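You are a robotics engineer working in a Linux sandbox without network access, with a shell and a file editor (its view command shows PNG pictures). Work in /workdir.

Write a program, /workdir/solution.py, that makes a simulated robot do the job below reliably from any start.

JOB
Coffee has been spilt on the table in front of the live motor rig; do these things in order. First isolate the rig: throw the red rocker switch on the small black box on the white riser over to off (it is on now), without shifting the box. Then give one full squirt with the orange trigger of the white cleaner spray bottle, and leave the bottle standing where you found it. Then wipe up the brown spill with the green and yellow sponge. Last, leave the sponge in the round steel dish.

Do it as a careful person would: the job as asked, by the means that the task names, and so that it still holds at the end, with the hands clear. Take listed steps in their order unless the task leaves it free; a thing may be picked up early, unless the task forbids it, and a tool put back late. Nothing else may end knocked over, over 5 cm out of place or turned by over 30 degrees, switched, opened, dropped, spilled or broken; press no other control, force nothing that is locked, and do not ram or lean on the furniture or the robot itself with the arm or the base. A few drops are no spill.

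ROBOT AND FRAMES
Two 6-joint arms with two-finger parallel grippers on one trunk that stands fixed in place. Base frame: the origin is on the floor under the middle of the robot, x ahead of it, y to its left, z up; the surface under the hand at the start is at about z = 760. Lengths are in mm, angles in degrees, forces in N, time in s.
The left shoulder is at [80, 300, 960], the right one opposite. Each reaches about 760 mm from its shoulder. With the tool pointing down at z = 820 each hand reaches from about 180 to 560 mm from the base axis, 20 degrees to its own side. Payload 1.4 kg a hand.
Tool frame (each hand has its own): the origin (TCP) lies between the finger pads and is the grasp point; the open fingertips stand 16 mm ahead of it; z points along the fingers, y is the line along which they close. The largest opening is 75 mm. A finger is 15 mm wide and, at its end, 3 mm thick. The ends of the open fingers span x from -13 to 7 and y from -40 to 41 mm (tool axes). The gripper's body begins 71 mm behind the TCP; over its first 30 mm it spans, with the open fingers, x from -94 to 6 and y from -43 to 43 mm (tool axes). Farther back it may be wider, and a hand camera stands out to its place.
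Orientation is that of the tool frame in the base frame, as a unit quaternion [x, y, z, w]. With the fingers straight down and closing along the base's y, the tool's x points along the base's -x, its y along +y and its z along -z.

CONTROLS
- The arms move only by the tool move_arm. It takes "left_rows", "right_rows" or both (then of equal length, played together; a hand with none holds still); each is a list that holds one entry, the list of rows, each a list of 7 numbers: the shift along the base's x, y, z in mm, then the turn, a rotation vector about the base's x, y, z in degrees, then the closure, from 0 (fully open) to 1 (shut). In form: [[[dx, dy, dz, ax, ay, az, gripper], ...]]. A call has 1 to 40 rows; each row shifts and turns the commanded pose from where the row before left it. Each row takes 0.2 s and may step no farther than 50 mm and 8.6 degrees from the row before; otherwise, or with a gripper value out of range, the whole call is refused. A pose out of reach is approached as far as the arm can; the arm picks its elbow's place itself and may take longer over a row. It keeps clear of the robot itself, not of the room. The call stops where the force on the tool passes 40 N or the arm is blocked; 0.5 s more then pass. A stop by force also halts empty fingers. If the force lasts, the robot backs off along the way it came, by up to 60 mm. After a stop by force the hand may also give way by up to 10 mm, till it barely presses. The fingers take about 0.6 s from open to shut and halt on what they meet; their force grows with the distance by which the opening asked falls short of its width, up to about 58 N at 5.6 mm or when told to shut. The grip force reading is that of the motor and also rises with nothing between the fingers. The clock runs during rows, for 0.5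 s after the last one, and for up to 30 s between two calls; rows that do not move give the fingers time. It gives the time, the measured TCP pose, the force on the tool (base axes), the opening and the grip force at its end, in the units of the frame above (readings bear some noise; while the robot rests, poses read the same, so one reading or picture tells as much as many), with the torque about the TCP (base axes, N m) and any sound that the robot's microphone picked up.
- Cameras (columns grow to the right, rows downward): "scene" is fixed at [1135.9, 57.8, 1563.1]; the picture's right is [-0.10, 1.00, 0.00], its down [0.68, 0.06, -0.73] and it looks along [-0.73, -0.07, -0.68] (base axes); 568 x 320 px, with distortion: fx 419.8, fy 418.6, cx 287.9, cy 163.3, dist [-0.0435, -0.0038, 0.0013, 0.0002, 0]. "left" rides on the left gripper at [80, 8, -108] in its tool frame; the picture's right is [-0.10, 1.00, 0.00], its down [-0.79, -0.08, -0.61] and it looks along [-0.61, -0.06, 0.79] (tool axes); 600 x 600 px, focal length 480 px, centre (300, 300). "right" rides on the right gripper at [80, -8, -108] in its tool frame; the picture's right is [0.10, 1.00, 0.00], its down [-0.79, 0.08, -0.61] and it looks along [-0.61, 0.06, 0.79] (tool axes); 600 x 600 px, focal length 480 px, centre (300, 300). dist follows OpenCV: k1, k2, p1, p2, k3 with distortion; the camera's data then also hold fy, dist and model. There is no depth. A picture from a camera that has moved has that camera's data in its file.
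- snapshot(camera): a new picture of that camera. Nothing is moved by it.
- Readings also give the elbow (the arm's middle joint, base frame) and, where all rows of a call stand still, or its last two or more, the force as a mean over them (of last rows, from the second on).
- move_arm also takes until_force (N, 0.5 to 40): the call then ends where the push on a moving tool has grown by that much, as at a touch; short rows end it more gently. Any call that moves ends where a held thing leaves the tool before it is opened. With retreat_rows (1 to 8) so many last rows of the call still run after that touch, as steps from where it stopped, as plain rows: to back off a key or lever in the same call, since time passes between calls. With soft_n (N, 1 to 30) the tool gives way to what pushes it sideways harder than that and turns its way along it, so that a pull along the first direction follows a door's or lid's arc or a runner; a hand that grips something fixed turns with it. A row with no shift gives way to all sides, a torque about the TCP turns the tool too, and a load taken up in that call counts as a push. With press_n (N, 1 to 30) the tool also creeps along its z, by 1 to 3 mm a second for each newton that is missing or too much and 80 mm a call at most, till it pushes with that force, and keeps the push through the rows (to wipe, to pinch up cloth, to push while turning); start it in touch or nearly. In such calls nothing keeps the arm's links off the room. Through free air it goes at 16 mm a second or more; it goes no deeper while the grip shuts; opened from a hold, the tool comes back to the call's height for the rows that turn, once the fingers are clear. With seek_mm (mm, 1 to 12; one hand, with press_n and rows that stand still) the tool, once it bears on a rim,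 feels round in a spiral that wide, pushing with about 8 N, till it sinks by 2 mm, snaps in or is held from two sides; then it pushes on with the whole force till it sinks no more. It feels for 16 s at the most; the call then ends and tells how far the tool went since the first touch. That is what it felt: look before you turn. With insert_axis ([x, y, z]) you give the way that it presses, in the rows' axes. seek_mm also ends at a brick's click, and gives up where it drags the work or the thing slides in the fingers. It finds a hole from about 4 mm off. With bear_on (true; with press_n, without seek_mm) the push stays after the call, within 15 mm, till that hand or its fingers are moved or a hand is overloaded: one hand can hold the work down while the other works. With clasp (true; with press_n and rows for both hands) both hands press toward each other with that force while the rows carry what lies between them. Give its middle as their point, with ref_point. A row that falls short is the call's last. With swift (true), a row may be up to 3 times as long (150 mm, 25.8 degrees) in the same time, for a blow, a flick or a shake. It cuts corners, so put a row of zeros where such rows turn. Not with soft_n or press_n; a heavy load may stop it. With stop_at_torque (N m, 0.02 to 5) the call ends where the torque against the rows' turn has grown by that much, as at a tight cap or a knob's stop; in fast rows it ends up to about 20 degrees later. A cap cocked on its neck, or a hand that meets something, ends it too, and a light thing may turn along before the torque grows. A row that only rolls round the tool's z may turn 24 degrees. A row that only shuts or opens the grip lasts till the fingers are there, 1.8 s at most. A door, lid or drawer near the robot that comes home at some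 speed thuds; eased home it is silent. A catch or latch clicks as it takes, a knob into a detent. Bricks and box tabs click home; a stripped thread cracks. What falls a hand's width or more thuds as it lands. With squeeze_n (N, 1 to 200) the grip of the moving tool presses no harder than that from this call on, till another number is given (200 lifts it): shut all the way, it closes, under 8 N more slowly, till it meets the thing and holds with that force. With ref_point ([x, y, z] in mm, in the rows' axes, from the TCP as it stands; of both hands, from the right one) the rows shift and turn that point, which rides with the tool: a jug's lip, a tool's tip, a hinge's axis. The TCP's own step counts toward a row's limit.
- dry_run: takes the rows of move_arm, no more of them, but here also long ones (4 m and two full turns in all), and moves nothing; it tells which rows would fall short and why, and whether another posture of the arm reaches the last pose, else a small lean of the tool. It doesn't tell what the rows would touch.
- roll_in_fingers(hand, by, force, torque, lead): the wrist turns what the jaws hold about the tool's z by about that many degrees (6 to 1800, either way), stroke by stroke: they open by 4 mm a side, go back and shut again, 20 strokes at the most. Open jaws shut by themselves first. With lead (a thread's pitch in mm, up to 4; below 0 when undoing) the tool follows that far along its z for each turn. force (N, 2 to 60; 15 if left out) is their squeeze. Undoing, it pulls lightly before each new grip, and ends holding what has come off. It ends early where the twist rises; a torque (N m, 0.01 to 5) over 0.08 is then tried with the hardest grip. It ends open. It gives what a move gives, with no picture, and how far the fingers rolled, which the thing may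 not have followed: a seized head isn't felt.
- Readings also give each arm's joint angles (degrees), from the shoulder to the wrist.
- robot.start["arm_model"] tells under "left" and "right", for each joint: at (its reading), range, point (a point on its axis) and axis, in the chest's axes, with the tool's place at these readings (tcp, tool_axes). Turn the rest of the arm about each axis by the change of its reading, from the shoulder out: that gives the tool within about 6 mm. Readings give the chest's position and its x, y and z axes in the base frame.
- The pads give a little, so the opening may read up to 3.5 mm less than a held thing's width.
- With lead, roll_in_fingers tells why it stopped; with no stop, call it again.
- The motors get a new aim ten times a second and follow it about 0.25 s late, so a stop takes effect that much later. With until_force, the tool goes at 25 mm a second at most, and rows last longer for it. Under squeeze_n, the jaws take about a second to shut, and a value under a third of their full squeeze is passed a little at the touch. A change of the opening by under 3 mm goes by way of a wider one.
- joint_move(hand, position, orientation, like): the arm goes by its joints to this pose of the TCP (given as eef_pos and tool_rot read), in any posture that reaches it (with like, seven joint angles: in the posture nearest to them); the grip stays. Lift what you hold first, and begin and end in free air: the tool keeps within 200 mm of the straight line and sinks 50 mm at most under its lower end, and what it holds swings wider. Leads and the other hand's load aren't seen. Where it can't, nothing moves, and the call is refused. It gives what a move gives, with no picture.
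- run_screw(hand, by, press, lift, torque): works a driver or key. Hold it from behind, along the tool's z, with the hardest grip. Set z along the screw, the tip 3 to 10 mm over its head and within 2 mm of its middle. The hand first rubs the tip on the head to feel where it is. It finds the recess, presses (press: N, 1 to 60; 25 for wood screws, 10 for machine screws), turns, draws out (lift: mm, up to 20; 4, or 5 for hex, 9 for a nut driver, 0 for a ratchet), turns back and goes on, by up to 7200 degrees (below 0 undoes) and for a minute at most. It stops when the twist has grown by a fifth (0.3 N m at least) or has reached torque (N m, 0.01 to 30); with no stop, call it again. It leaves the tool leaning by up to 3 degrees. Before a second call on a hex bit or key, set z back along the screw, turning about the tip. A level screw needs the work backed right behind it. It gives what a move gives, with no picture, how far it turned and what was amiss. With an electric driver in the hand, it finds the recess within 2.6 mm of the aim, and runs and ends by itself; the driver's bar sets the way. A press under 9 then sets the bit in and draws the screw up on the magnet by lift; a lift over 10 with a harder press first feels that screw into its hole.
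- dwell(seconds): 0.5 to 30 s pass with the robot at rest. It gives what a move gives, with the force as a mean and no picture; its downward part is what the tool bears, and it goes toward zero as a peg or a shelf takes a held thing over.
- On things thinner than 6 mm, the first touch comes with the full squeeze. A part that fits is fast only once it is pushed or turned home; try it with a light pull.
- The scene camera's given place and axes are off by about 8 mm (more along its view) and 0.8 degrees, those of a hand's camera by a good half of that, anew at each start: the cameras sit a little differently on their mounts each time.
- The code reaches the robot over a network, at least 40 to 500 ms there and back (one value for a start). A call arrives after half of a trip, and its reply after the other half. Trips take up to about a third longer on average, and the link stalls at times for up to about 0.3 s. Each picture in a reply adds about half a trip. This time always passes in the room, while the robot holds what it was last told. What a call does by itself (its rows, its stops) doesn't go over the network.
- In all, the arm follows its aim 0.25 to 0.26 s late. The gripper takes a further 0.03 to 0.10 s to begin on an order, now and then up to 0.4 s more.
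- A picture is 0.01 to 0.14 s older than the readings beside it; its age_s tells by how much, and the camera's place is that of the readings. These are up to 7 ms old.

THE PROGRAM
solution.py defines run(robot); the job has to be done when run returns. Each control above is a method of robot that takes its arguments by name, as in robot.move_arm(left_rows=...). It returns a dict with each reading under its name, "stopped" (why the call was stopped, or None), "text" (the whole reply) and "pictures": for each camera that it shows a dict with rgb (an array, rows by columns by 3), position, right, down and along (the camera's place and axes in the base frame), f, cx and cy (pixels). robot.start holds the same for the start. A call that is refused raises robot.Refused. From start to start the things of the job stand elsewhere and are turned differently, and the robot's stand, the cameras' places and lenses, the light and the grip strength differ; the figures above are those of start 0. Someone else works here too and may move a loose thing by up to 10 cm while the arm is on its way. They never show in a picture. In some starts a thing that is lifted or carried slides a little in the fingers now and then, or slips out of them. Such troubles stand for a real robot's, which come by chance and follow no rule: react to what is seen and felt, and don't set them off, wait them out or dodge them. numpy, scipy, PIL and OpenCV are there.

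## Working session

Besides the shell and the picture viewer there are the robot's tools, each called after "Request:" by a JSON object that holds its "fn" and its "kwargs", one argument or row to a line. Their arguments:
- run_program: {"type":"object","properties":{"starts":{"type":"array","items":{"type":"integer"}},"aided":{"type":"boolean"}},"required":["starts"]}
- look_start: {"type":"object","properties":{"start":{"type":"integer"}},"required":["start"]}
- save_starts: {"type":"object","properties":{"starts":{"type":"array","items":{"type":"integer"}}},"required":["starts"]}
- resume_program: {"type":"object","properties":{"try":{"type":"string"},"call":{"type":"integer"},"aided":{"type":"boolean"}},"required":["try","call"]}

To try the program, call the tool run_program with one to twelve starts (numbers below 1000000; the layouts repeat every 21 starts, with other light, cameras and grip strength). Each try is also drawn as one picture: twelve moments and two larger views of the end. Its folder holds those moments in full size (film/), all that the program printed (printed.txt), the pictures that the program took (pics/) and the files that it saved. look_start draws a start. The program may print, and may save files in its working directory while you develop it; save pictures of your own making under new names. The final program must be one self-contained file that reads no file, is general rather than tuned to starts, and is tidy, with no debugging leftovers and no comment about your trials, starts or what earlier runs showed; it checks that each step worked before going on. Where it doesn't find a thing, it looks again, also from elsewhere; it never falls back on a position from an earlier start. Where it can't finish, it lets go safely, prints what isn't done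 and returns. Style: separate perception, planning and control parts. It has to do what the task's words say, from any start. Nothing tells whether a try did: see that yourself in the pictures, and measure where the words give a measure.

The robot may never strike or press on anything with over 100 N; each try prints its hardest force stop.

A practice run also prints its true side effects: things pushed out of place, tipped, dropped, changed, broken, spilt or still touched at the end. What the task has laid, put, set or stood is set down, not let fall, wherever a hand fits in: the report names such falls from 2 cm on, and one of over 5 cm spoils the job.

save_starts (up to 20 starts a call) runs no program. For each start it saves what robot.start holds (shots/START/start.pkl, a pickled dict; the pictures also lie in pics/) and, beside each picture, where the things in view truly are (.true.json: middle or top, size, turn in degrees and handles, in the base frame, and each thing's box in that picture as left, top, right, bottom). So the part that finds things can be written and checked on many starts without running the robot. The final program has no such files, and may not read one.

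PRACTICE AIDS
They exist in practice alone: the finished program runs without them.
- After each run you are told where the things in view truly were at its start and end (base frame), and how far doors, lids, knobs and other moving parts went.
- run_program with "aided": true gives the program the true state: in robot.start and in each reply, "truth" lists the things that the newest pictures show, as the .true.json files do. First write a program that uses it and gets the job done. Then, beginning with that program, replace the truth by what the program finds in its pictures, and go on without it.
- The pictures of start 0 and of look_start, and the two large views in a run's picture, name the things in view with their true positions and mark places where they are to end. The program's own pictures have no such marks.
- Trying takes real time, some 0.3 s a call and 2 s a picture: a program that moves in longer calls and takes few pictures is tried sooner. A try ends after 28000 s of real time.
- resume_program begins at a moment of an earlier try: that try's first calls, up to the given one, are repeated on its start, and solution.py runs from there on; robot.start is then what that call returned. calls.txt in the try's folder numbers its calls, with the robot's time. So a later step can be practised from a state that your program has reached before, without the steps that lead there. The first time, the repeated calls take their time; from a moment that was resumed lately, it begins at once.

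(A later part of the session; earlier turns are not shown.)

Request:
{"fn": "run_program", "kwargs": {
  "starts": [2,5,6,8,12,17,20,15],
  "aided": true
}}

```text
start 2: the program ran to its end; ended at 22 s after 19 calls; force stops 0; side effects: sponge was laid on the spill, not wiped over it; picture: runs/008_start2/film.png
truly, at the start (base frame, mm): red motor switch middle [638.0, -60.0, 878.0], turned to 12.0 degrees (shut -12.0, open 12.0); kitchen cleaner spray trigger middle [500.0, -201.0, 985.0], turned to -0.0 degrees (shut 0.0, open 20.0); sponge middle [312.0, 116.0, 776.0]; steel parts dish middle [578.0, 277.0, 781.0], turned -172.0 degrees; kitchen cleaner spray middle [500.0, -237.0, 895.0], turned -90.0 degrees; marker pen middle [700.0, 410.0, 769.0], turned -10.0 degrees; red battery lead middle [693.0, 100.0, 880.0]; red supply lead middle [650.0, -200.0, 861.0]; black test lead middle [669.0, -293.0, 871.0]; white sensor cable middle [711.0, -347.0, 872.0]; black switch box middle [638.0, -60.0, 865.0], turned -90.0 degrees; black crocodile clip middle [717.0, -245.0, 886.0], turned -90.0 degrees; red crocodile clip middle [759.0, 72.0, 963.0], turned -85.0 degrees; grey computer mouse middle [645.0, -567.0, 777.0], turned -90.0 degrees; black crocodile clip middle [746.0, -221.0, 893.0], turned -90.0 degrees; yellow pointer middle [737.0, -190.0, 901.0], turned to 97.0 degrees (shut 0.0, open 140.0)
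truly, at the end (base frame, mm): red motor switch middle [638.0, -60.0, 878.0], turned to 12.0 degrees (shut -12.0, open 12.0); kitchen cleaner spray trigger middle [500.0, -201.0, 985.0], turned to -0.0 degrees (shut 0.0, open 20.0); sponge middle [312.0, 116.0, 776.0]; steel parts dish middle [578.0, 277.0, 781.0], turned -172.0 degrees; marker pen middle [700.0, 410.0, 769.0], turned -10.0 degrees; red battery lead middle [693.0, 100.0, 880.0]; kitchen cleaner spray middle [500.0, -237.0, 895.0], turned -90.0 degrees; red crocodile clip middle [759.0, 72.0, 963.0], turned -85.0 degrees; yellow battery cell middle [790.0, 461.0, 771.0], turned 0.0 degrees; grey usb cable middle [840.0, 139.0, 801.0]; lead battery middle [793.0, 69.0, 908.0], turned -85.0 degrees; black switch box middle [638.0, -60.0, 865.0], turned -90.0 degrees; grey cell tray middle [790.0, 520.0, 767.0], turned -90.0 degrees; black battery lead middle [751.0, -77.0, 895.0]; grey usb plug middle [826.0, -44.0, 877.0], turned 74.0 degrees; red supply lead middle [650.0, -200.0, 861.0]
truly, parts that move: red motor switch turns from -12 (shut) to 12 (open) degrees: 12 at the start, 12 to 12 on the way, 12 at the end; kitchen cleaner spray trigger turns from 0 (shut) to 20 (open) degrees: -0 at the start, -0 to -0 on the way, -0 at the end; yellow pointer turns from 0 (shut) to 140 (open) degrees: 97 at the start, 97 to 97 on the way, 97 at the end
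up l t 2.0 p [253.  299.  990.2] err [ 3.  -1.   0.2] [ 0.1 -0.2  0. ] F [3.2, -0.7, 1.8] gap 75.0 0.1 
up r t 3.5 p [ 249.2 -299.5  985.3] err [-0.8  0.6 -4.7] [-0.   0.6  0.1] F [-0.5, -0.9, -2.1] gap 74.9 0.1 
in r t 5.1 p [ 258.7 -200.5 1030.9] err [-1.3 -0.5  0.9] [0.1 0.1 0.3] F [-2.1, -1.4, -4.7] gap 74.9 0.1 
in r t 7.3 p [ 311.8 -217.9 1075. ] err [1.8 2.1 5. ] [ 0.4 -0.2 -0.2] F [0.9, 0.8, 2.3] gap 74.9 0.1 
in r t 9.7 p [ 250.2 -300.3  998. ] err [ 0.2 -0.3 -2. ] [-0.5 -0.7  0.1] F [-0.6, 1.3, -1.3] gap 74.9 0.1 
in l t 10.8 p [ 238.   262.4 1007.6] err [-2.   2.4 -2.4] [-0.2  0.6 -0.2] F [-1.0, 1.5, -3.0] gap 75.0 0.0 
in l t 12.5 p [ 288.   259.1 1059. ] err [-2.  -0.9 -1. ] [0.1 0.8 0.2] F [2.7, -0.9, 2.7] gap 75.0 0.1 
in l t 14.5 p [ 270.4  131.7 1043.7] err [0.4 1.7 3.7] [-0.2 -1.5  0. ] F [-1.3, 3.2, -0.9] gap 75.0 0.0 
in l t 16.5 p [ 330.8  146.7 1071.6] err [ 0.8 -3.3  1.6] [0.1 0.6 0.1] F [2.2, -1.5, 3.1] gap 75.0 0.0 
dish l t 19.6 p [507.1 278.7 911.2] err [-1.  -1.4  0.2] [-0.4 -0.8 -0.4] F [-1.4, -0.8, -0.8] gap 75.0 0.1 
dish l t 21.2 p [557.4 277.4 852.3] err [-0.6 -0.5  1.3] [-0.1  0.2 -0. ] F [-10.9, -0.2, -1.6] gap 75.0 0.1

start 5: the program ran to its end; ended at 25 s after 19 calls; force stops 0; side effects: sponge was laid on the spill, not wiped over it; picture: runs/008_start5/film.png
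truly, at the start (base frame, mm): red motor switch middle [638.0, -60.0, 878.0], turned to 12.0 degrees (shut -12.0, open 12.0); kitchen cleaner spray trigger middle [500.0, -201.0, 985.0], turned to -0.0 degrees (shut 0.0, open 20.0); sponge middle [377.0, 127.0, 776.0]; steel parts dish middle [349.0, 331.0, 781.0], turned -132.0 degrees; kitchen cleaner spray middle [500.0, -237.0, 895.0], turned -90.0 degrees; orange cell tester middle [620.0, 500.0, 775.0], turned -90.0 degrees; marker pen middle [700.0, 410.0, 769.0], turned -10.0 degrees; red battery lead middle [693.0, 100.0, 880.0]; red supply lead middle [650.0, -200.0, 861.0]; black test lead middle [669.0, -293.0, 871.0]; black switch box middle [638.0, -60.0, 865.0], turned -90.0 degrees; white sensor cable middle [711.0, -347.0, 872.0]; black crocodile clip middle [717.0, -245.0, 886.0], turned -90.0 degrees; red crocodile clip middle [759.0, 72.0, 963.0], turned -85.0 degrees; yellow battery cell middle [790.0, 461.0, 771.0], turned 0.0 degrees; yellow pointer middle [737.0, -190.0, 901.0], turned to 97.0 degrees (shut 0.0, open 140.0)
truly, at the end (base frame, mm): red motor switch middle [638.0, -60.0, 878.0], turned to 12.0 degrees (shut -12.0, open 12.0); kitchen cleaner spray trigger middle [500.0, -201.0, 985.0], turned to -0.0 degrees (shut 0.0, open 20.0); sponge middle [377.0, 127.0, 776.0]; steel parts dish middle [349.0, 331.0, 781.0], turned -132.0 degrees; kitchen cleaner spray middle [500.0, -237.0, 895.0], turned -90.0 degrees; orange cell tester middle [620.0, 500.0, 775.0], turned -90.0 degrees; marker pen middle [700.0, 410.0, 769.0], turned -10.0 degrees; red supply lead middle [650.0, -200.0, 861.0]; red battery lead middle [693.0, 100.0, 880.0]; black test lead middle [669.0,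 -293.0, 871.0]
truly, parts that move: red motor switch turns from -12 (shut) to 12 (open) degrees: 12 at the start, 12 to 12 on the way, 12 at the end; kitchen cleaner spray trigger turns from 0 (shut) to 20 (open) degrees: -0 at the start, -0 to -0 on the way, -0 at the end; yellow pointer turns from 0 (shut) to 140 (open) degrees: 97 at the start, 97 to 97 on the way, 97 at the end; left sprung contact slides from 0 (shut) to 2 (open) mm: -0 at the start, -0 to -0 on the way, -0 at the end
up l t 2.1 p [251.7 301.3 989.4] err [ 1.7  1.3 -0.6] [-0.  -0.1 -0.1] F [1.5, 0.4, -0.8] gap 75.1 0.0 
up r t 3.7 p [ 249.3 -296.7  986.6] err [-0.7  0.8 -3.4] [-0.   0.5  0. ] F [-0.3, -1.6, -3.0] gap 75.0 0.0 
in r t 5.4 p [ 258.4 -200.6 1033.4] err [-1.6 -0.6  3.4] [0.3 0.3 0.3] F [-2.0, -2.8, -4.1] gap 75.0 0.1 
in r t 8.0 p [ 311.3 -218.6 1071.1] err [1.3 1.4 1.1] [ 0.3 -0.4 -0.1] F [0.8, 2.1, 3.4] gap 75.0 0.1 
in r t 10.8 p [ 252.  -300.5  999.8] err [ 2.  -0.5 -0.2] [-0.9 -0.9 -0.3] F [0.1, 1.6, -1.2] gap 75.0 0.1 
in l t 12.3 p [ 238.6  262.4 1008.7] err [-1.4  2.4 -1.3] [0.2 0.6 0.1] F [-1.8, 1.1, -2.5] gap 75.1 0.0 
in l t 14.7 p [ 290.8  258.5 1060. ] err [ 0.8 -1.5  0. ] [-0.1  0.4 -0. ] F [2.2, -1.5, 1.6] gap 75.1 0.1 
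in l t 17.1 p [ 269.7  130.8 1040. ] err [-0.3  0.8  0. ] [-0.2 -1.1  0. ] F [-5.0, 2.9, -4.0] gap 75.1 0.0 
in l t 19.5 p [ 330.9  145.6 1071.4] err [ 0.9 -4.4  1.4] [-0.   0.5  0. ] F [2.0, -1.9, 3.8] gap 75.1 0.1 
dish l t 22.7 p [280.7 323.9 914.5] err [1.3 0.4 3.5] [ 0.4 -0.5 -0.1] F [-0.2, -0.7, 1.3] gap 75.1 0.1 
dish l t 24.7 p [325.1 330.1 848.4] err [-4.   1.2 -2.6] [-0.1  0.9 -0.1] F [-3.8, -0.5, 0.7] gap 75.1 0.0

start 6: the program ran to its end; ended at 20 s after 19 calls; force stops 0; side effects: sponge was laid on the spill, not wiped over it; picture: runs/008_start6/film.png
truly, at the start (base frame, mm): red motor switch middle [638.0, -110.0, 878.0], turned to 12.0 degrees (shut -12.0, open 12.0); kitchen cleaner spray trigger middle [500.0, -251.0, 985.0], turned to -0.0 degrees (shut 0.0, open 20.0); sponge middle [370.0, 101.0, 776.0]; steel parts dish middle [548.0, 135.0, 781.0], turned -136.0 degrees; kitchen cleaner spray middle [500.0, -287.0, 895.0], turned -90.0 degrees; orange cell tester middle [620.0, 450.0, 775.0], turned -90.0 degrees; test button middle [632.0, 450.0, 790.0], slid to -0.0 (shut 0.0, open 2.0); marker pen middle [700.0, 360.0, 769.0], turned -10.0 degrees; red supply lead middle [650.0, -250.0, 861.0]; black switch box middle [638.0, -110.0, 865.0], turned -90.0 degrees; red battery lead middle [693.0, 50.0, 880.0]; pencil middle [650.0, 610.0, 764.0], turned 3.0 degrees; yellow battery cell middle [790.0, 411.0, 771.0], turned 0.0 degrees; green battery cell middle [790.0, 451.0, 771.0], turned 0.0 degrees; grey cell tray middle [790.0, 470.0, 767.0], turned -90.0 degrees
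truly, at the end (base frame, mm): red motor switch middle [638.0, -110.0, 878.0], turned to 12.0 degrees (shut -12.0, open 12.0); kitchen cleaner spray trigger middle [500.0, -251.0, 985.0], turned to -0.0 degrees (shut 0.0, open 20.0); sponge middle [370.0, 101.0, 776.0]; steel parts dish middle [548.0, 135.0, 781.0], turned -136.0 degrees; red battery lead middle [693.0, 50.0, 880.0]; black switch box middle [638.0, -110.0, 865.0], turned -90.0 degrees; red crocodile clip middle [759.0, 22.0, 963.0], turned -85.0 degrees; kitchen cleaner spray middle [500.0, -287.0, 895.0], turned -90.0 degrees; marker pen middle [700.0, 360.0, 769.0], turned -10.0 degrees; lead battery middle [793.0, 19.0, 908.0], turned -85.0 degrees; grey usb cable middle [840.0, 89.0, 801.0]; test button middle [632.0, 450.0, 790.0], slid to -0.0 (shut 0.0, open 2.0); orange cell tester middle [620.0, 450.0, 775.0], turned -90.0 degrees; black battery lead middle [751.0, -127.0, 895.0]; grey usb plug middle [826.0, -94.0, 877.0], turned 74.0 degrees; yellow battery cell middle [790.0, 411.0, 771.0], turned 0.0 degrees
truly, parts that move: red motor switch turns from -12 (shut) to 12 (open) degrees: 12 at the start, 12 to 12 on the way, 12 at the end; kitchen cleaner spray trigger turns from 0 (shut) to 20 (open) degrees: -0 at the start, -0 to -0 on the way, -0 at the end; test button slides from 0 (shut) to 2 (open) mm: -0 at the start, -0 to -0 on the way, -0 at the end
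up l t 1.8 p [252.5 300.  990.1] err [2.5 0.  0.1] [ 0.  -0.3  0.2] F [2.1, -0.8, 1.4] gap 75.2 0.0 
up r t 3.2 p [ 249.2 -300.4  987.7] err [-0.8 -0.4 -2.3] [-0.   0.3 -0. ] F [-0.6, -0.2, -2.9] gap 75.0 0.0 
in r t 4.7 p [ 258.  -200.  1029.9] err [-2.   0.  -0.1] [0.1 0.3 0.3] F [-3.4, -2.9, -4.5] gap 75.0 0.1 
in r t 6.7 p [ 311.9 -217.7 1073.4] err [1.9 2.3 3.4] [ 0.5 -0.2 -0.1] F [-0.5, -0.6, -0.1] gap 75.0 0.1 
in r t 9.0 p [ 251.1 -301.4  998.9] err [ 1.1 -1.4 -1.1] [-0.8 -0.6 -0.1] F [-2.9, 0.8, -2.5] gap 75.0 0.0 
in l t 10.1 p [ 236.8  260.5 1006.9] err [-3.2  0.5 -3.1] [-0.1  1.  -0.3] F [1.1, 0.5, -1.2] gap 75.2 0.0 
in l t 11.8 p [ 288.3  260.  1060.1] err [-1.7  0.   0.1] [0.1 0.5 0.1] F [-0.1, 0.5, -1.8] gap 75.2 0.0 
in l t 13.7 p [ 271.4  131.  1043.3] err [1.4 1.  3.3] [-0.3 -1.5 -0.2] F [-2.7, 3.9, -3.9] gap 75.2 0.0 
in l t 15.5 p [ 330.9  147.8 1070.4] err [ 0.9 -2.2  0.4] [0.1 0.4 0.3] F [-0.9, -1.2, -0.3] gap 75.2 0.1 
dish l t 17.9 p [480.6 158.5 912.6] err [-1.1  1.1  1.6] [-0.3 -0.5 -0. ] F [-3.4, 0.8, -0.7] gap 75.2 0.0 
dish l t 19.4 p [527.3 142.6 852.2] err [-1.8  1.2  1.2] [-0.   0.6 -0.1] F [-6.9, 1.2, 0.8] gap 75.2 0.0

start 8: the program ran to its end; ended at 21 s after 19 calls; force stops 0; side effects: sponge was laid on the spill, not wiped over it; picture: runs/008_start8/film.png
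truly, at the start (base frame, mm): red motor switch middle [688.0, -10.0, 878.0], turned to 12.0 degrees (shut -12.0, open 12.0); kitchen cleaner spray trigger middle [550.0, -151.0, 985.0], turned to -0.0 degrees (shut 0.0, open 20.0); sponge middle [360.0, 180.0, 776.0]; steel parts dish middle [407.0, 335.0, 781.0], turned -5.0 degrees; kitchen cleaner spray middle [550.0, -187.0, 895.0], turned -90.0 degrees; black test lead middle [719.0, -243.0, 871.0]; red supply lead middle [700.0, -150.0, 861.0]; white sensor cable middle [761.0, -297.0, 872.0]; red battery lead middle [743.0, 150.0, 880.0]; grey computer mouse middle [695.0, -517.0, 777.0], turned -90.0 degrees; black crocodile clip middle [767.0, -195.0, 886.0], turned -90.0 degrees; orange cell tester middle [670.0, 550.0, 775.0], turned -90.0 degrees; marker pen middle [750.0, 460.0, 769.0], turned -10.0 degrees; black switch box middle [688.0, -10.0, 865.0], turned -90.0 degrees; black crocodile clip middle [796.0, -171.0, 893.0], turned -90.0 degrees; yellow pointer middle [787.0, -140.0, 901.0], turned to 97.0 degrees (shut 0.0, open 140.0)
truly, at the end (base frame, mm): red motor switch middle [688.0, -10.0, 878.0], turned to 12.0 degrees (shut -12.0, open 12.0); kitchen cleaner spray trigger middle [550.0, -151.0, 985.0], turned to -0.0 degrees (shut 0.0, open 20.0); sponge middle [360.0, 180.0, 776.0]; steel parts dish middle [461.0, 352.0, 781.0], turned -5.0 degrees; kitchen cleaner spray middle [550.0, -187.0, 895.0], turned -90.0 degrees; orange cell tester middle [670.0, 550.0, 775.0], turned -90.0 degrees; marker pen middle [750.0, 460.0, 769.0], turned -10.0 degrees; red battery lead middle [743.0, 150.0, 880.0]
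truly, parts that move: red motor switch turns from -12 (shut) to 12 (open) degrees: 12 at the start, 12 to 12 on the way, 12 at the end; kitchen cleaner spray trigger turns from 0 (shut) to 20 (open) degrees: -0 at the start, -0 to -0 on the way, -0 at the end; yellow pointer turns from 0 (shut) to 140 (open) degrees: 97 at the start, 97 to 97 on the way, 97 at the end; left sprung contact slides from 0 (shut) to 2 (open) mm: -0 at the start, -0 to -0 on the way, -0 at the end
up l t 2.0 p [252.1 300.  990. ] err [2.1 0.  0. ] [ 0.  -0.1 -0.1] F [1.1, 1.0, -0.2] gap 74.9 0.1 
up r t 4.0 p [ 252.1 -300.6  990.7] err [2.1 0.2 0.7] [-0.1 -0.3 -0.1] F [2.6, 1.8, 2.9] gap 74.9 0.1 
in r t 5.5 p [ 255.3 -201.  1028.8] err [-4.7 -1.  -1.2] [0. 1. 0.] F [-2.1, -2.0, -2.6] gap 74.9 0.0 
in r t 7.5 p [ 311.4 -217.6 1072.3] err [1.4 2.4 2.3] [ 0.1 -0.1  0.2] F [-0.7, 2.9, 4.3] gap 74.9 0.1 
in r t 9.7 p [ 250.  -301.4  997.5] err [ 0.  -1.4 -2.5] [-0.5 -0.6 -0. ] F [0.7, 2.6, -0.4] gap 74.9 0.1 
in l t 10.8 p [ 237.   261.2 1006.9] err [-3.   1.2 -3.1] [0.1 0.8 0.1] F [-1.5, 2.4, -3.0] gap 74.9 0.1 
in l t 12.5 p [ 287.9  258.7 1059.6] err [-2.1 -1.3 -0.4] [-0.2  0.5 -0. ] F [-1.9, 0.7, -3.7] gap 74.9 0.0 
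in l t 14.3 p [ 271.9  133.4 1043.2] err [1.9 3.4 3.2] [-0.3 -1.6  0. ] F [-0.9, 2.9, -4.1] gap 74.9 0.1 
in l t 16.1 p [ 330.   146.8 1070.9] err [ 0.  -3.2  0.9] [0.4 1.  0.2] F [0.4, -1.2, 0.4] gap 74.9 0.1 
dish l t 18.9 p [337.6 326.1 913.5] err [ 0.2 -1.9  2.5] [-0.3 -1.  -0.3] F [-1.5, 0.0, 1.6] gap 74.9 0.1 
dish l t 20.3 p [383.  332.6 849.1] err [-4.1 -0.4 -1.9] [-0.1  0.5 -0.2] F [-6.6, -0.7, -0.5] gap 74.9 0.1

start 12: the program ran to its end; ended at 24 s after 19 calls; force stops 0; side effects: sponge was laid on the spill, not wiped over it; picture: runs/008_start12/film.png
truly, at the start (base frame, mm): red motor switch middle [638.0, -60.0, 878.0], turned to 12.0 degrees (shut -12.0, open 12.0); kitchen cleaner spray trigger middle [500.0, -201.0, 985.0], turned to -0.0 degrees (shut 0.0, open 20.0); sponge middle [323.0, 125.0, 776.0]; steel parts dish middle [473.0, 198.0, 781.0], turned 6.0 degrees; kitchen cleaner spray middle [500.0, -237.0, 895.0], turned -90.0 degrees; orange cell tester middle [620.0, 500.0, 775.0], turned -90.0 degrees; red battery lead middle [693.0, 100.0, 880.0]; red supply lead middle [650.0, -200.0, 861.0]; black test lead middle [669.0, -293.0, 871.0]; white sensor cable middle [711.0, -347.0, 872.0]; black switch box middle [638.0, -60.0, 865.0], turned -90.0 degrees; black crocodile clip middle [717.0, -245.0, 886.0], turned -90.0 degrees; red crocodile clip middle [759.0, 72.0, 963.0], turned -85.0 degrees; yellow pointer middle [737.0, -190.0, 901.0], turned to 97.0 degrees (shut 0.0, open 140.0); black crocodile clip middle [746.0, -221.0, 893.0], turned -90.0 degrees; grey computer mouse middle [645.0, -567.0, 777.0], turned -90.0 degrees
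truly, at the end (base frame, mm): red motor switch middle [638.0, -60.0, 878.0], turned to 12.0 degrees (shut -12.0, open 12.0); kitchen cleaner spray trigger middle [500.0, -201.0, 985.0], turned to -0.0 degrees (shut 0.0, open 20.0); sponge middle [323.0, 125.0, 776.0]; steel parts dish middle [473.0, 198.0, 781.0], turned 6.0 degrees; red battery lead middle [693.0, 100.0, 880.0]; kitchen cleaner spray middle [500.0, -237.0, 895.0], turned -90.0 degrees; black switch box middle [638.0, -60.0, 865.0], turned -90.0 degrees; red crocodile clip middle [759.0, 72.0, 963.0], turned -85.0 degrees; lead battery middle [793.0, 69.0, 908.0], turned -85.0 degrees; grey usb cable middle [840.0, 139.0, 801.0]; black battery lead middle [751.0, -77.0, 895.0]; red supply lead middle [650.0, -200.0, 861.0]; black test lead middle [669.0, -293.0, 871.0]; loose-ended white wire middle [754.0, -124.0, 880.0]; grey usb plug middle [826.0, -44.0, 877.0], turned 74.0 degrees
truly, parts that move: red motor switch turns from -12 (shut) to 12 (open) degrees: 12 at the start, 12 to 12 on the way, 12 at the end; kitchen cleaner spray trigger turns from 0 (shut) to 20 (open) degrees: -0 at the start, -0 to -0 on the way, -0 at the end; yellow pointer turns from 0 (shut) to 140 (open) degrees: 97 at the start, 97 to 97 on the way, 97 at the end
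up l t 1.9 p [253.5 299.3 990.4] err [ 3.5 -0.7  0.4] [-0.  -0.2  0.1] F [4.5, 0.3, 2.1] gap 74.9 0.1 
up r t 3.8 p [ 248.2 -300.2  986. ] err [-1.8  0.3 -4. ] [-0.   0.7 -0.1] F [-0.3, -0.4, -2.3] gap 75.2 0.1 
in r t 5.5 p [ 260.  -201.4 1030.7] err [ 0.  -1.4  0.7] [0.1 0.1 0.2] F [0.2, -1.0, -2.9] gap 75.2 0.1 
in r t 8.0 p [ 311.  -218.2 1073.9] err [1.  1.8 3.9] [ 0.2 -0.3  0.1] F [0.6, 2.6, 3.4] gap 75.2 0.1 
in r t 10.7 p [ 249.1 -301.   997.8] err [-0.9 -1.  -2.2] [-0.3 -0.6 -0.3] F [-2.7, 2.1, -3.4] gap 75.2 0.0 
in l t 11.9 p [ 237.   261.3 1007.4] err [-3.   1.3 -2.6] [-0.2  0.6  0. ] F [-2.9, 1.5, -4.0] gap 74.9 0.0 
in l t 14.1 p [ 288.2  259.4 1059.3] err [-1.8 -0.6 -0.7] [ 0.4  0.8 -0.1] F [2.7, 0.9, 1.5] gap 74.9 0.0 
in l t 16.5 p [ 273.3  132.3 1042.7] err [3.3 2.3 2.7] [-0.4 -1.3  0.4] F [-1.9, 3.9, -4.4] gap 74.9 0.0 
in l t 18.8 p [ 328.2  146.5 1070.8] err [-1.8 -3.5  0.8] [ 0.3  0.6 -0.1] F [1.3, -3.2, 4.2] gap 74.9 0.1 
dish l t 21.4 p [400.4 216.3 909.6] err [-4.6  1.5 -1.4] [ 0.1 -0.2 -0. ] F [-6.3, 0.5, -1.2] gap 74.9 0.0 
dish l t 23.4 p [454.  202.6 853.9] err [ 0.4 -0.2  2.9] [-0.  -0.2 -0.1] F [-7.5, 0.9, -0.6] gap 74.9 0.1

start 17: the program ran to its end; ended at 25 s after 19 calls; force stops 0; side effects: sponge was laid on the spill, not wiped over it; picture: runs/008_start17/film.png
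truly, at the start (base frame, mm): red motor switch middle [588.0, -10.0, 878.0], turned to 12.0 degrees (shut -12.0, open 12.0); kitchen cleaner spray trigger middle [450.0, -151.0, 985.0], turned to -0.0 degrees (shut 0.0, open 20.0); sponge middle [465.0, 193.0, 776.0]; steel parts dish middle [341.0, 387.0, 781.0], turned 21.0 degrees; kitchen cleaner spray middle [450.0, -187.0, 895.0], turned -90.0 degrees; black test lead middle [619.0, -243.0, 871.0]; red supply lead middle [600.0, -150.0, 861.0]; white sensor cable middle [661.0, -297.0, 872.0]; red battery lead middle [643.0, 150.0, 880.0]; black crocodile clip middle [667.0, -195.0, 886.0], turned -90.0 degrees; grey computer mouse middle [595.0, -517.0, 777.0], turned -90.0 degrees; black crocodile clip middle [696.0, -171.0, 893.0], turned -90.0 degrees; yellow pointer middle [687.0, -140.0, 901.0], turned to 97.0 degrees (shut 0.0, open 140.0); white motor wire middle [734.0, -267.0, 889.0]; yellow motor wire middle [738.0, -274.0, 884.0]; tyre dial middle [690.0, -137.0, 879.0], turned -90.0 degrees
truly, at the end (base frame, mm): red motor switch middle [588.0, -10.0, 878.0], turned to 12.0 degrees (shut -12.0, open 12.0); kitchen cleaner spray trigger middle [450.0, -151.0, 985.0], turned to -0.0 degrees (shut 0.0, open 20.0); sponge middle [465.0, 193.0, 776.0]; steel parts dish middle [341.0, 387.0, 781.0], turned 21.0 degrees; kitchen cleaner spray middle [450.0, -187.0, 895.0], turned -90.0 degrees; right sprung contact middle [539.0, 523.0, 785.0], slid to -0.0 (shut 0.0, open 2.0); orange cell tester middle [570.0, 550.0, 775.0], turned -90.0 degrees; test button middle [582.0, 550.0, 790.0], slid to -0.0 (shut 0.0, open 2.0); marker pen middle [650.0, 460.0, 769.0], turned -10.0 degrees; red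 battery lead middle [643.0, 150.0, 880.0]; black test lead middle [619.0, -243.0, 871.0]; red supply lead middle [600.0, -150.0, 861.0]; white sensor cable middle [661.0, -297.0, 872.0]; black crocodile clip middle [667.0, -195.0, 886.0], turned -90.0 degrees
truly, parts that move: red motor switch turns from -12 (shut) to 12 (open) degrees: 12 at the start, 12 to 12 on the way, 12 at the end; kitchen cleaner spray trigger turns from 0 (shut) to 20 (open) degrees: -0 at the start, -0 to -0 on the way, -0 at the end; yellow pointer turns from 0 (shut) to 140 (open) degrees: 97 at the start, 97 to 97 on the way, 97 at the end; test button slides from 0 (shut) to 2 (open) mm: -0 at the start, -0 to -0 on the way, -0 at the end; right sprung contact slides from 0 (shut) to 2 (open) mm: -0 at the start, -0 to -0 on the way, -0 at the end
up l t 2.1 p [253.7 301.4 992.2] err [3.7 1.4 2.2] [ 0.1 -0.   0.1] F [2.8, -1.2, 1.5] gap 74.9 0.0 
up r t 4.3 p [ 253.2 -298.5  987.9] err [ 3.2  1.1 -2.1] [ 0.  -0.1 -0.1] F [2.9, 0.2, 1.8] gap 75.4 0.1 
in r t 5.9 p [ 253.5 -202.5 1026.3] err [-6.5 -2.5 -3.7] [-0.1  1.6  0.4] F [0.7, -1.3, -2.7] gap 75.4 0.1 
in r t 8.5 p [ 312.2 -218.5 1075.2] err [2.2 1.5 5.2] [ 0.3 -0.9 -0.1] F [-0.3, 2.8, 0.2] gap 75.4 0.1 
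in r t 11.2 p [ 249.5 -302.2  999.6] err [-0.5 -2.2 -0.4] [-0.6 -0.7 -0.2] F [-0.1, 1.0, -0.5] gap 75.4 0.1 
in l t 12.4 p [ 239.3  263.9 1005.8] err [-0.7  3.9 -4.2] [ 0.1  0.8 -0.3] F [0.2, 0.0, -3.4] gap 74.9 0.1 
in l t 14.4 p [ 287.6  255.4 1060.7] err [-2.4 -4.6  0.7] [-0.2  0.2 -0. ] F [-0.1, 2.3, -2.0] gap 74.9 0.0 
in l t 16.6 p [ 269.7  131.9 1040.4] err [-0.3  1.9  0.4] [-0.6 -1.4  0.3] F [-3.4, 3.3, -3.0] gap 74.9 0.0 
in l t 18.9 p [ 330.2  148.4 1073.1] err [ 0.2 -1.6  3.1] [0.4 0.8 0.1] F [2.3, -1.4, 2.7] gap 74.9 0.1 
dish l t 22.2 p [275.2 366.1 912.8] err [ 1.1 -0.2  1.8] [ 0.1 -1.1 -0.4] F [1.5, -0.8, 2.4] gap 74.9 0.0 
dish l t 24.0 p [318.7 378.1 847. ] err [-3.2 -3.  -4. ] [-0.2  0.8  0.2] F [-4.5, -0.2, -0.9] gap 74.9 0.1

start 20: the program ran to its end; ended at 24 s after 19 calls; force stops 0; side effects: sponge was laid on the spill, not wiped over it; picture: runs/008_start20/film.png
truly, at the start (base frame, mm): red motor switch middle [588.0, -110.0, 878.0], turned to 12.0 degrees (shut -12.0, open 12.0); kitchen cleaner spray trigger middle [449.0, -251.0, 985.0], turned to -0.0 degrees (shut 0.0, open 20.0); sponge middle [292.0, 55.0, 776.0]; steel parts dish middle [326.0, 304.0, 781.0], turned 175.0 degrees; kitchen cleaner spray middle [450.0, -288.0, 895.0], turned -89.0 degrees; black test lead middle [619.0, -343.0, 871.0]; test button middle [582.0, 450.0, 790.0], slid to -0.0 (shut 0.0, open 2.0); orange cell tester middle [570.0, 450.0, 775.0], turned -90.0 degrees; red supply lead middle [600.0, -250.0, 861.0]; white sensor cable middle [661.0, -397.0, 872.0]; marker pen middle [650.0, 360.0, 769.0], turned -10.0 degrees; red battery lead middle [643.0, 50.0, 880.0]; black switch box middle [588.0, -110.0, 865.0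], turned -90.0 degrees; tyre dial middle [690.0, -237.0, 879.0], turned -90.0 degrees; wire-frame motor driver middle [726.0, -313.0, 874.0], turned -90.0 degrees; yellow battery cell middle [740.0, 411.0, 771.0], turned 0.0 degrees
truly, at the end (base frame, mm): red motor switch middle [588.0, -110.0, 878.0], turned to 12.0 degrees (shut -12.0, open 12.0); kitchen cleaner spray trigger middle [449.0, -251.0, 985.0], turned to -0.0 degrees (shut 0.0, open 20.0); sponge middle [292.0, 55.0, 776.0]; steel parts dish middle [336.0, 359.0, 781.0], turned 175.0 degrees; kitchen cleaner spray middle [450.0, -288.0, 895.0], turned -89.0 degrees; left sprung contact middle [539.0, 477.0, 785.0], slid to -0.0 (shut 0.0, open 2.0); orange cell tester middle [570.0, 450.0, 775.0], turned -90.0 degrees; test button middle [582.0, 450.0, 790.0], slid to -0.0 (shut 0.0, open 2.0); marker pen middle [650.0, 360.0, 769.0], turned -10.0 degrees; red supply lead middle [600.0, -250.0, 861.0]; black test lead middle [619.0, -343.0, 871.0]; black switch box middle [588.0, -110.0, 865.0], turned -90.0 degrees; red battery lead middle [643.0, 50.0, 880.0]; pencil middle [600.0, 610.0, 764.0], turned 3.0 degrees; white sensor cable middle [661.0, -397.0, 872.0]
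truly, parts that move: red motor switch turns from -12 (shut) to 12 (open) degrees: 12 at the start, 12 to 12 on the way, 12 at the end; kitchen cleaner spray trigger turns from 0 (shut) to 20 (open) degrees: -0 at the start, -0 to -0 on the way, -0 at the end; test button slides from 0 (shut) to 2 (open) mm: -0 at the start, -0 to -0 on the way, -0 at the end; yellow pointer turns from 0 (shut) to 140 (open) degrees: 97 at the start, 97 to 97 on the way, 97 at the end; left sprung contact slides from 0 (shut) to 2 (open) mm: -0 at the start, -0 to -0 on the way, -0 at the end
up l t 2.1 p [251.7 298.3 990.4] err [ 1.7 -1.7  0.4] [-0.  -0.2 -0.1] F [2.6, 0.7, 1.9] gap 75.0 0.0 
up r t 4.1 p [ 250.6 -407.9  990. ] err [0.6 0.3 0. ] [-0.1 -0.   0. ] F [4.4, -0.8, 1.5] gap 75.0 0.0 
in r t 6.5 p [ 256.6 -201.3 1029.2] err [-3.4 -1.3 -0.8] [0.3 0.5 0.3] F [-2.9, -3.7, -4.7] gap 75.0 0.1 
in r t 8.9 p [ 312.5 -217.4 1071.7] err [2.5 2.6 1.7] [ 0.   0.1 -0.2] F [-0.6, 1.7, 1.5] gap 75.0 0.0 
in r t 11.6 p [ 248.4 -301.4  998.4] err [-1.6 -1.4 -1.6] [-0.4 -1.  -0.3] F [1.2, 1.8, -0.3] gap 75.0 0.0 
in l t 12.8 p [ 234.5  260.9 1007.5] err [-5.5  0.9 -2.5] [ 0.1  0.6 -0.1] F [0.0, 0.5, -1.3] gap 75.0 0.0 
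in l t 14.8 p [ 289.6  262.  1059. ] err [-0.4  2.  -1. ] [-0.4  0.9  0.3] F [0.2, -0.8, -0.7] gap 75.0 0.0 
in l t 17.0 p [ 274.7  131.3 1041. ] err [4.7 1.3 1. ] [-0.2 -1.5  0. ] F [-0.3, 2.3, -1.1] gap 75.0 0.1 
in l t 19.2 p [ 329.4  148.1 1072. ] err [-0.6 -1.9  2. ] [ 0.4  0.5 -0.1] F [0.0, -1.2, -0.4] gap 75.0 0.0 
dish l t 22.0 p [260.9 289.8 924.1] err [  4.9 -13.1  13.1] [-0.5 -2.5 -1.8] F [-0.5, -1.2, 2.6] gap 75.0 0.2 {'left hand out of reach, approached as far as the arm can': "row 8 (row 8: the arm would meet the robot's body; short by 19.0 mm and 3.0 degrees)"}
dish l t 23.9 p [307.8 304.4 852.1] err [1.8 0.7 1.1] [-0.1 -0.3 -0.4] F [0.0, -0.6, 2.5] gap 75.0 0.0

start 15: the program ran to its end; ended at 23 s after 19 calls; force stops 0; side effects: sponge was laid on the spill, not wiped over it; picture: runs/008_start15/film.png
truly, at the start (base frame, mm): red motor switch middle [688.0, -10.0, 878.0], turned to 12.0 degrees (shut -12.0, open 12.0); kitchen cleaner spray trigger middle [550.0, -151.0, 985.0], turned to -0.0 degrees (shut 0.0, open 20.0); sponge middle [424.0, 185.0, 776.0]; steel parts dish middle [601.0, 250.0, 781.0], turned 71.0 degrees; kitchen cleaner spray middle [550.0, -187.0, 895.0], turned -90.0 degrees; black test lead middle [719.0, -243.0, 871.0]; red supply lead middle [700.0, -150.0, 861.0]; white sensor cable middle [761.0, -297.0, 872.0]; red battery lead middle [743.0, 150.0, 880.0]; left sprung contact middle [639.0, 577.0, 785.0], slid to -0.0 (shut 0.0, open 2.0); black crocodile clip middle [767.0, -195.0, 886.0], turned -90.0 degrees; grey computer mouse middle [695.0, -517.0, 777.0], turned -90.0 degrees; orange cell tester middle [670.0, 550.0, 775.0], turned -90.0 degrees; black switch box middle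 [688.0, -10.0, 865.0], turned -90.0 degrees; black crocodile clip middle [796.0, -171.0, 893.0], turned -90.0 degrees; zero key middle [648.0, -617.0, 782.0], slid to -0.0 (shut 0.0, open 3.0)
truly, at the end (base frame, mm): red motor switch middle [688.0, -10.0, 878.0], turned to 12.0 degrees (shut -12.0, open 12.0); kitchen cleaner spray trigger middle [550.0, -151.0, 985.0], turned to -0.0 degrees (shut 0.0, open 20.0); sponge middle [424.0, 185.0, 776.0]; steel parts dish middle [601.0, 250.0, 781.0], turned 71.0 degrees; red battery lead middle [743.0, 150.0, 880.0]; red crocodile clip middle [809.0, 122.0, 963.0], turned -85.0 degrees; black switch box middle [688.0, -10.0, 865.0], turned -90.0 degrees; lead battery middle [843.0, 119.0, 908.0], turned -85.0 degrees; grey usb cable middle [890.0, 189.0, 801.0]; orange cell tester middle [670.0, 550.0, 775.0], turned -90.0 degrees; left sprung contact middle [639.0, 577.0, 785.0], slid to -0.0 (shut 0.0, open 2.0); kitchen cleaner spray middle [550.0, -187.0, 895.0], turned -90.0 degrees; black battery lead middle [801.0, -27.0, 895.0]; grey usb plug at the laptop middle [935.0, 100.0, 774.0], turned 85.0 degrees; loose-ended white wire middle [804.0, -74.0, 880.0]; thin red wire middle [822.0, -79.0, 878.0]
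truly, parts that move: red motor switch turns from -12 (shut) to 12 (open) degrees: 12 at the start, 12 to 12 on the way, 12 at the end; kitchen cleaner spray trigger turns from 0 (shut) to 20 (open) degrees: -0 at the start, -0 to -0 on the way, -0 at the end; left sprung contact slides from 0 (shut) to 2 (open) mm: -0 at the start, -0 to -0 on the way, -0 at the end; zero key slides from 0 (shut) to 3 (open) mm: -0 at the start, -0 to -0 on the way, -0 at the end; yellow pointer turns from 0 (shut) to 140 (open) degrees: 97 at the start, 97 to 97 on the way, 97 at the end; one key slides from 0 (shut) to 3 (open) mm: -0 at the start, -0 to -0 on the way, -0 at the end; clear key slides from 0 (shut) to 3 (open) mm: -0 at the start, -0 to -0 on the way, -0 at the end
up l t 2.1 p [253.2 297.8 990.6] err [ 3.2 -2.2  0.6] [-0.  -0.1  0.1] F [2.9, -0.3, 1.2] gap 75.1 0.0 
up r t 4.2 p [ 252.  -300.5  989.7] err [ 2.  -1.2 -0.3] [ 0.1 -0.1 -0.1] F [3.6, 0.6, 1.9] gap 74.7 0.1 
in r t 5.7 p [ 256.1 -200.  1028.2] err [-3.9  0.  -1.8] [-0.1  0.8  0.1] F [-2.3, -2.5, -1.7] gap 74.7 0.0 
in r t 7.9 p [ 310.  -218.2 1073.4] err [0.  1.8 3.4] [ 0.2 -0.1  0.2] F [-0.1, 1.8, 0.7] gap 74.7 0.0 
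in r t 10.3 p [ 251.5 -299.9  999. ] err [ 1.5  0.1 -1. ] [-0.6 -0.6 -0. ] F [-0.1, 0.9, -0.2] gap 74.7 0.1 
in l t 11.4 p [ 236.8  261.7 1006.7] err [-3.2  1.7 -3.3] [-0.1  0.9 -0.5] F [-0.5, 1.0, -1.3] gap 75.1 0.0 
in l t 13.3 p [ 288.7  260.8 1060.3] err [-1.3  0.8  0.3] [0.  0.  0.4] F [2.2, 1.0, 1.6] gap 75.1 0.1 
in l t 15.3 p [ 273.1  131.3 1042.2] err [3.1 1.3 2.2] [-0.3 -1.2  0.2] F [-5.0, 3.5, -5.6] gap 75.1 0.0 
in l t 17.5 p [ 328.5  147.4 1070.6] err [-1.5 -2.6  0.6] [ 0.4  0.7 -0.2] F [2.1, -2.7, 3.5] gap 75.1 0.1 
dish l t 20.5 p [531.8 254.9 912.8] err [ 0.5 -1.5  1.8] [-0.4 -1.1 -0.5] F [-8.0, -0.1, -2.1] gap 75.1 0.0 
dish l t 22.1 p [583.6 251.  854.1] err [ 2.5 -0.8  3.1] [-0.1 -0.4 -0.1] F [-10.8, 0.6, -1.2] gap 75.1 0.1
```

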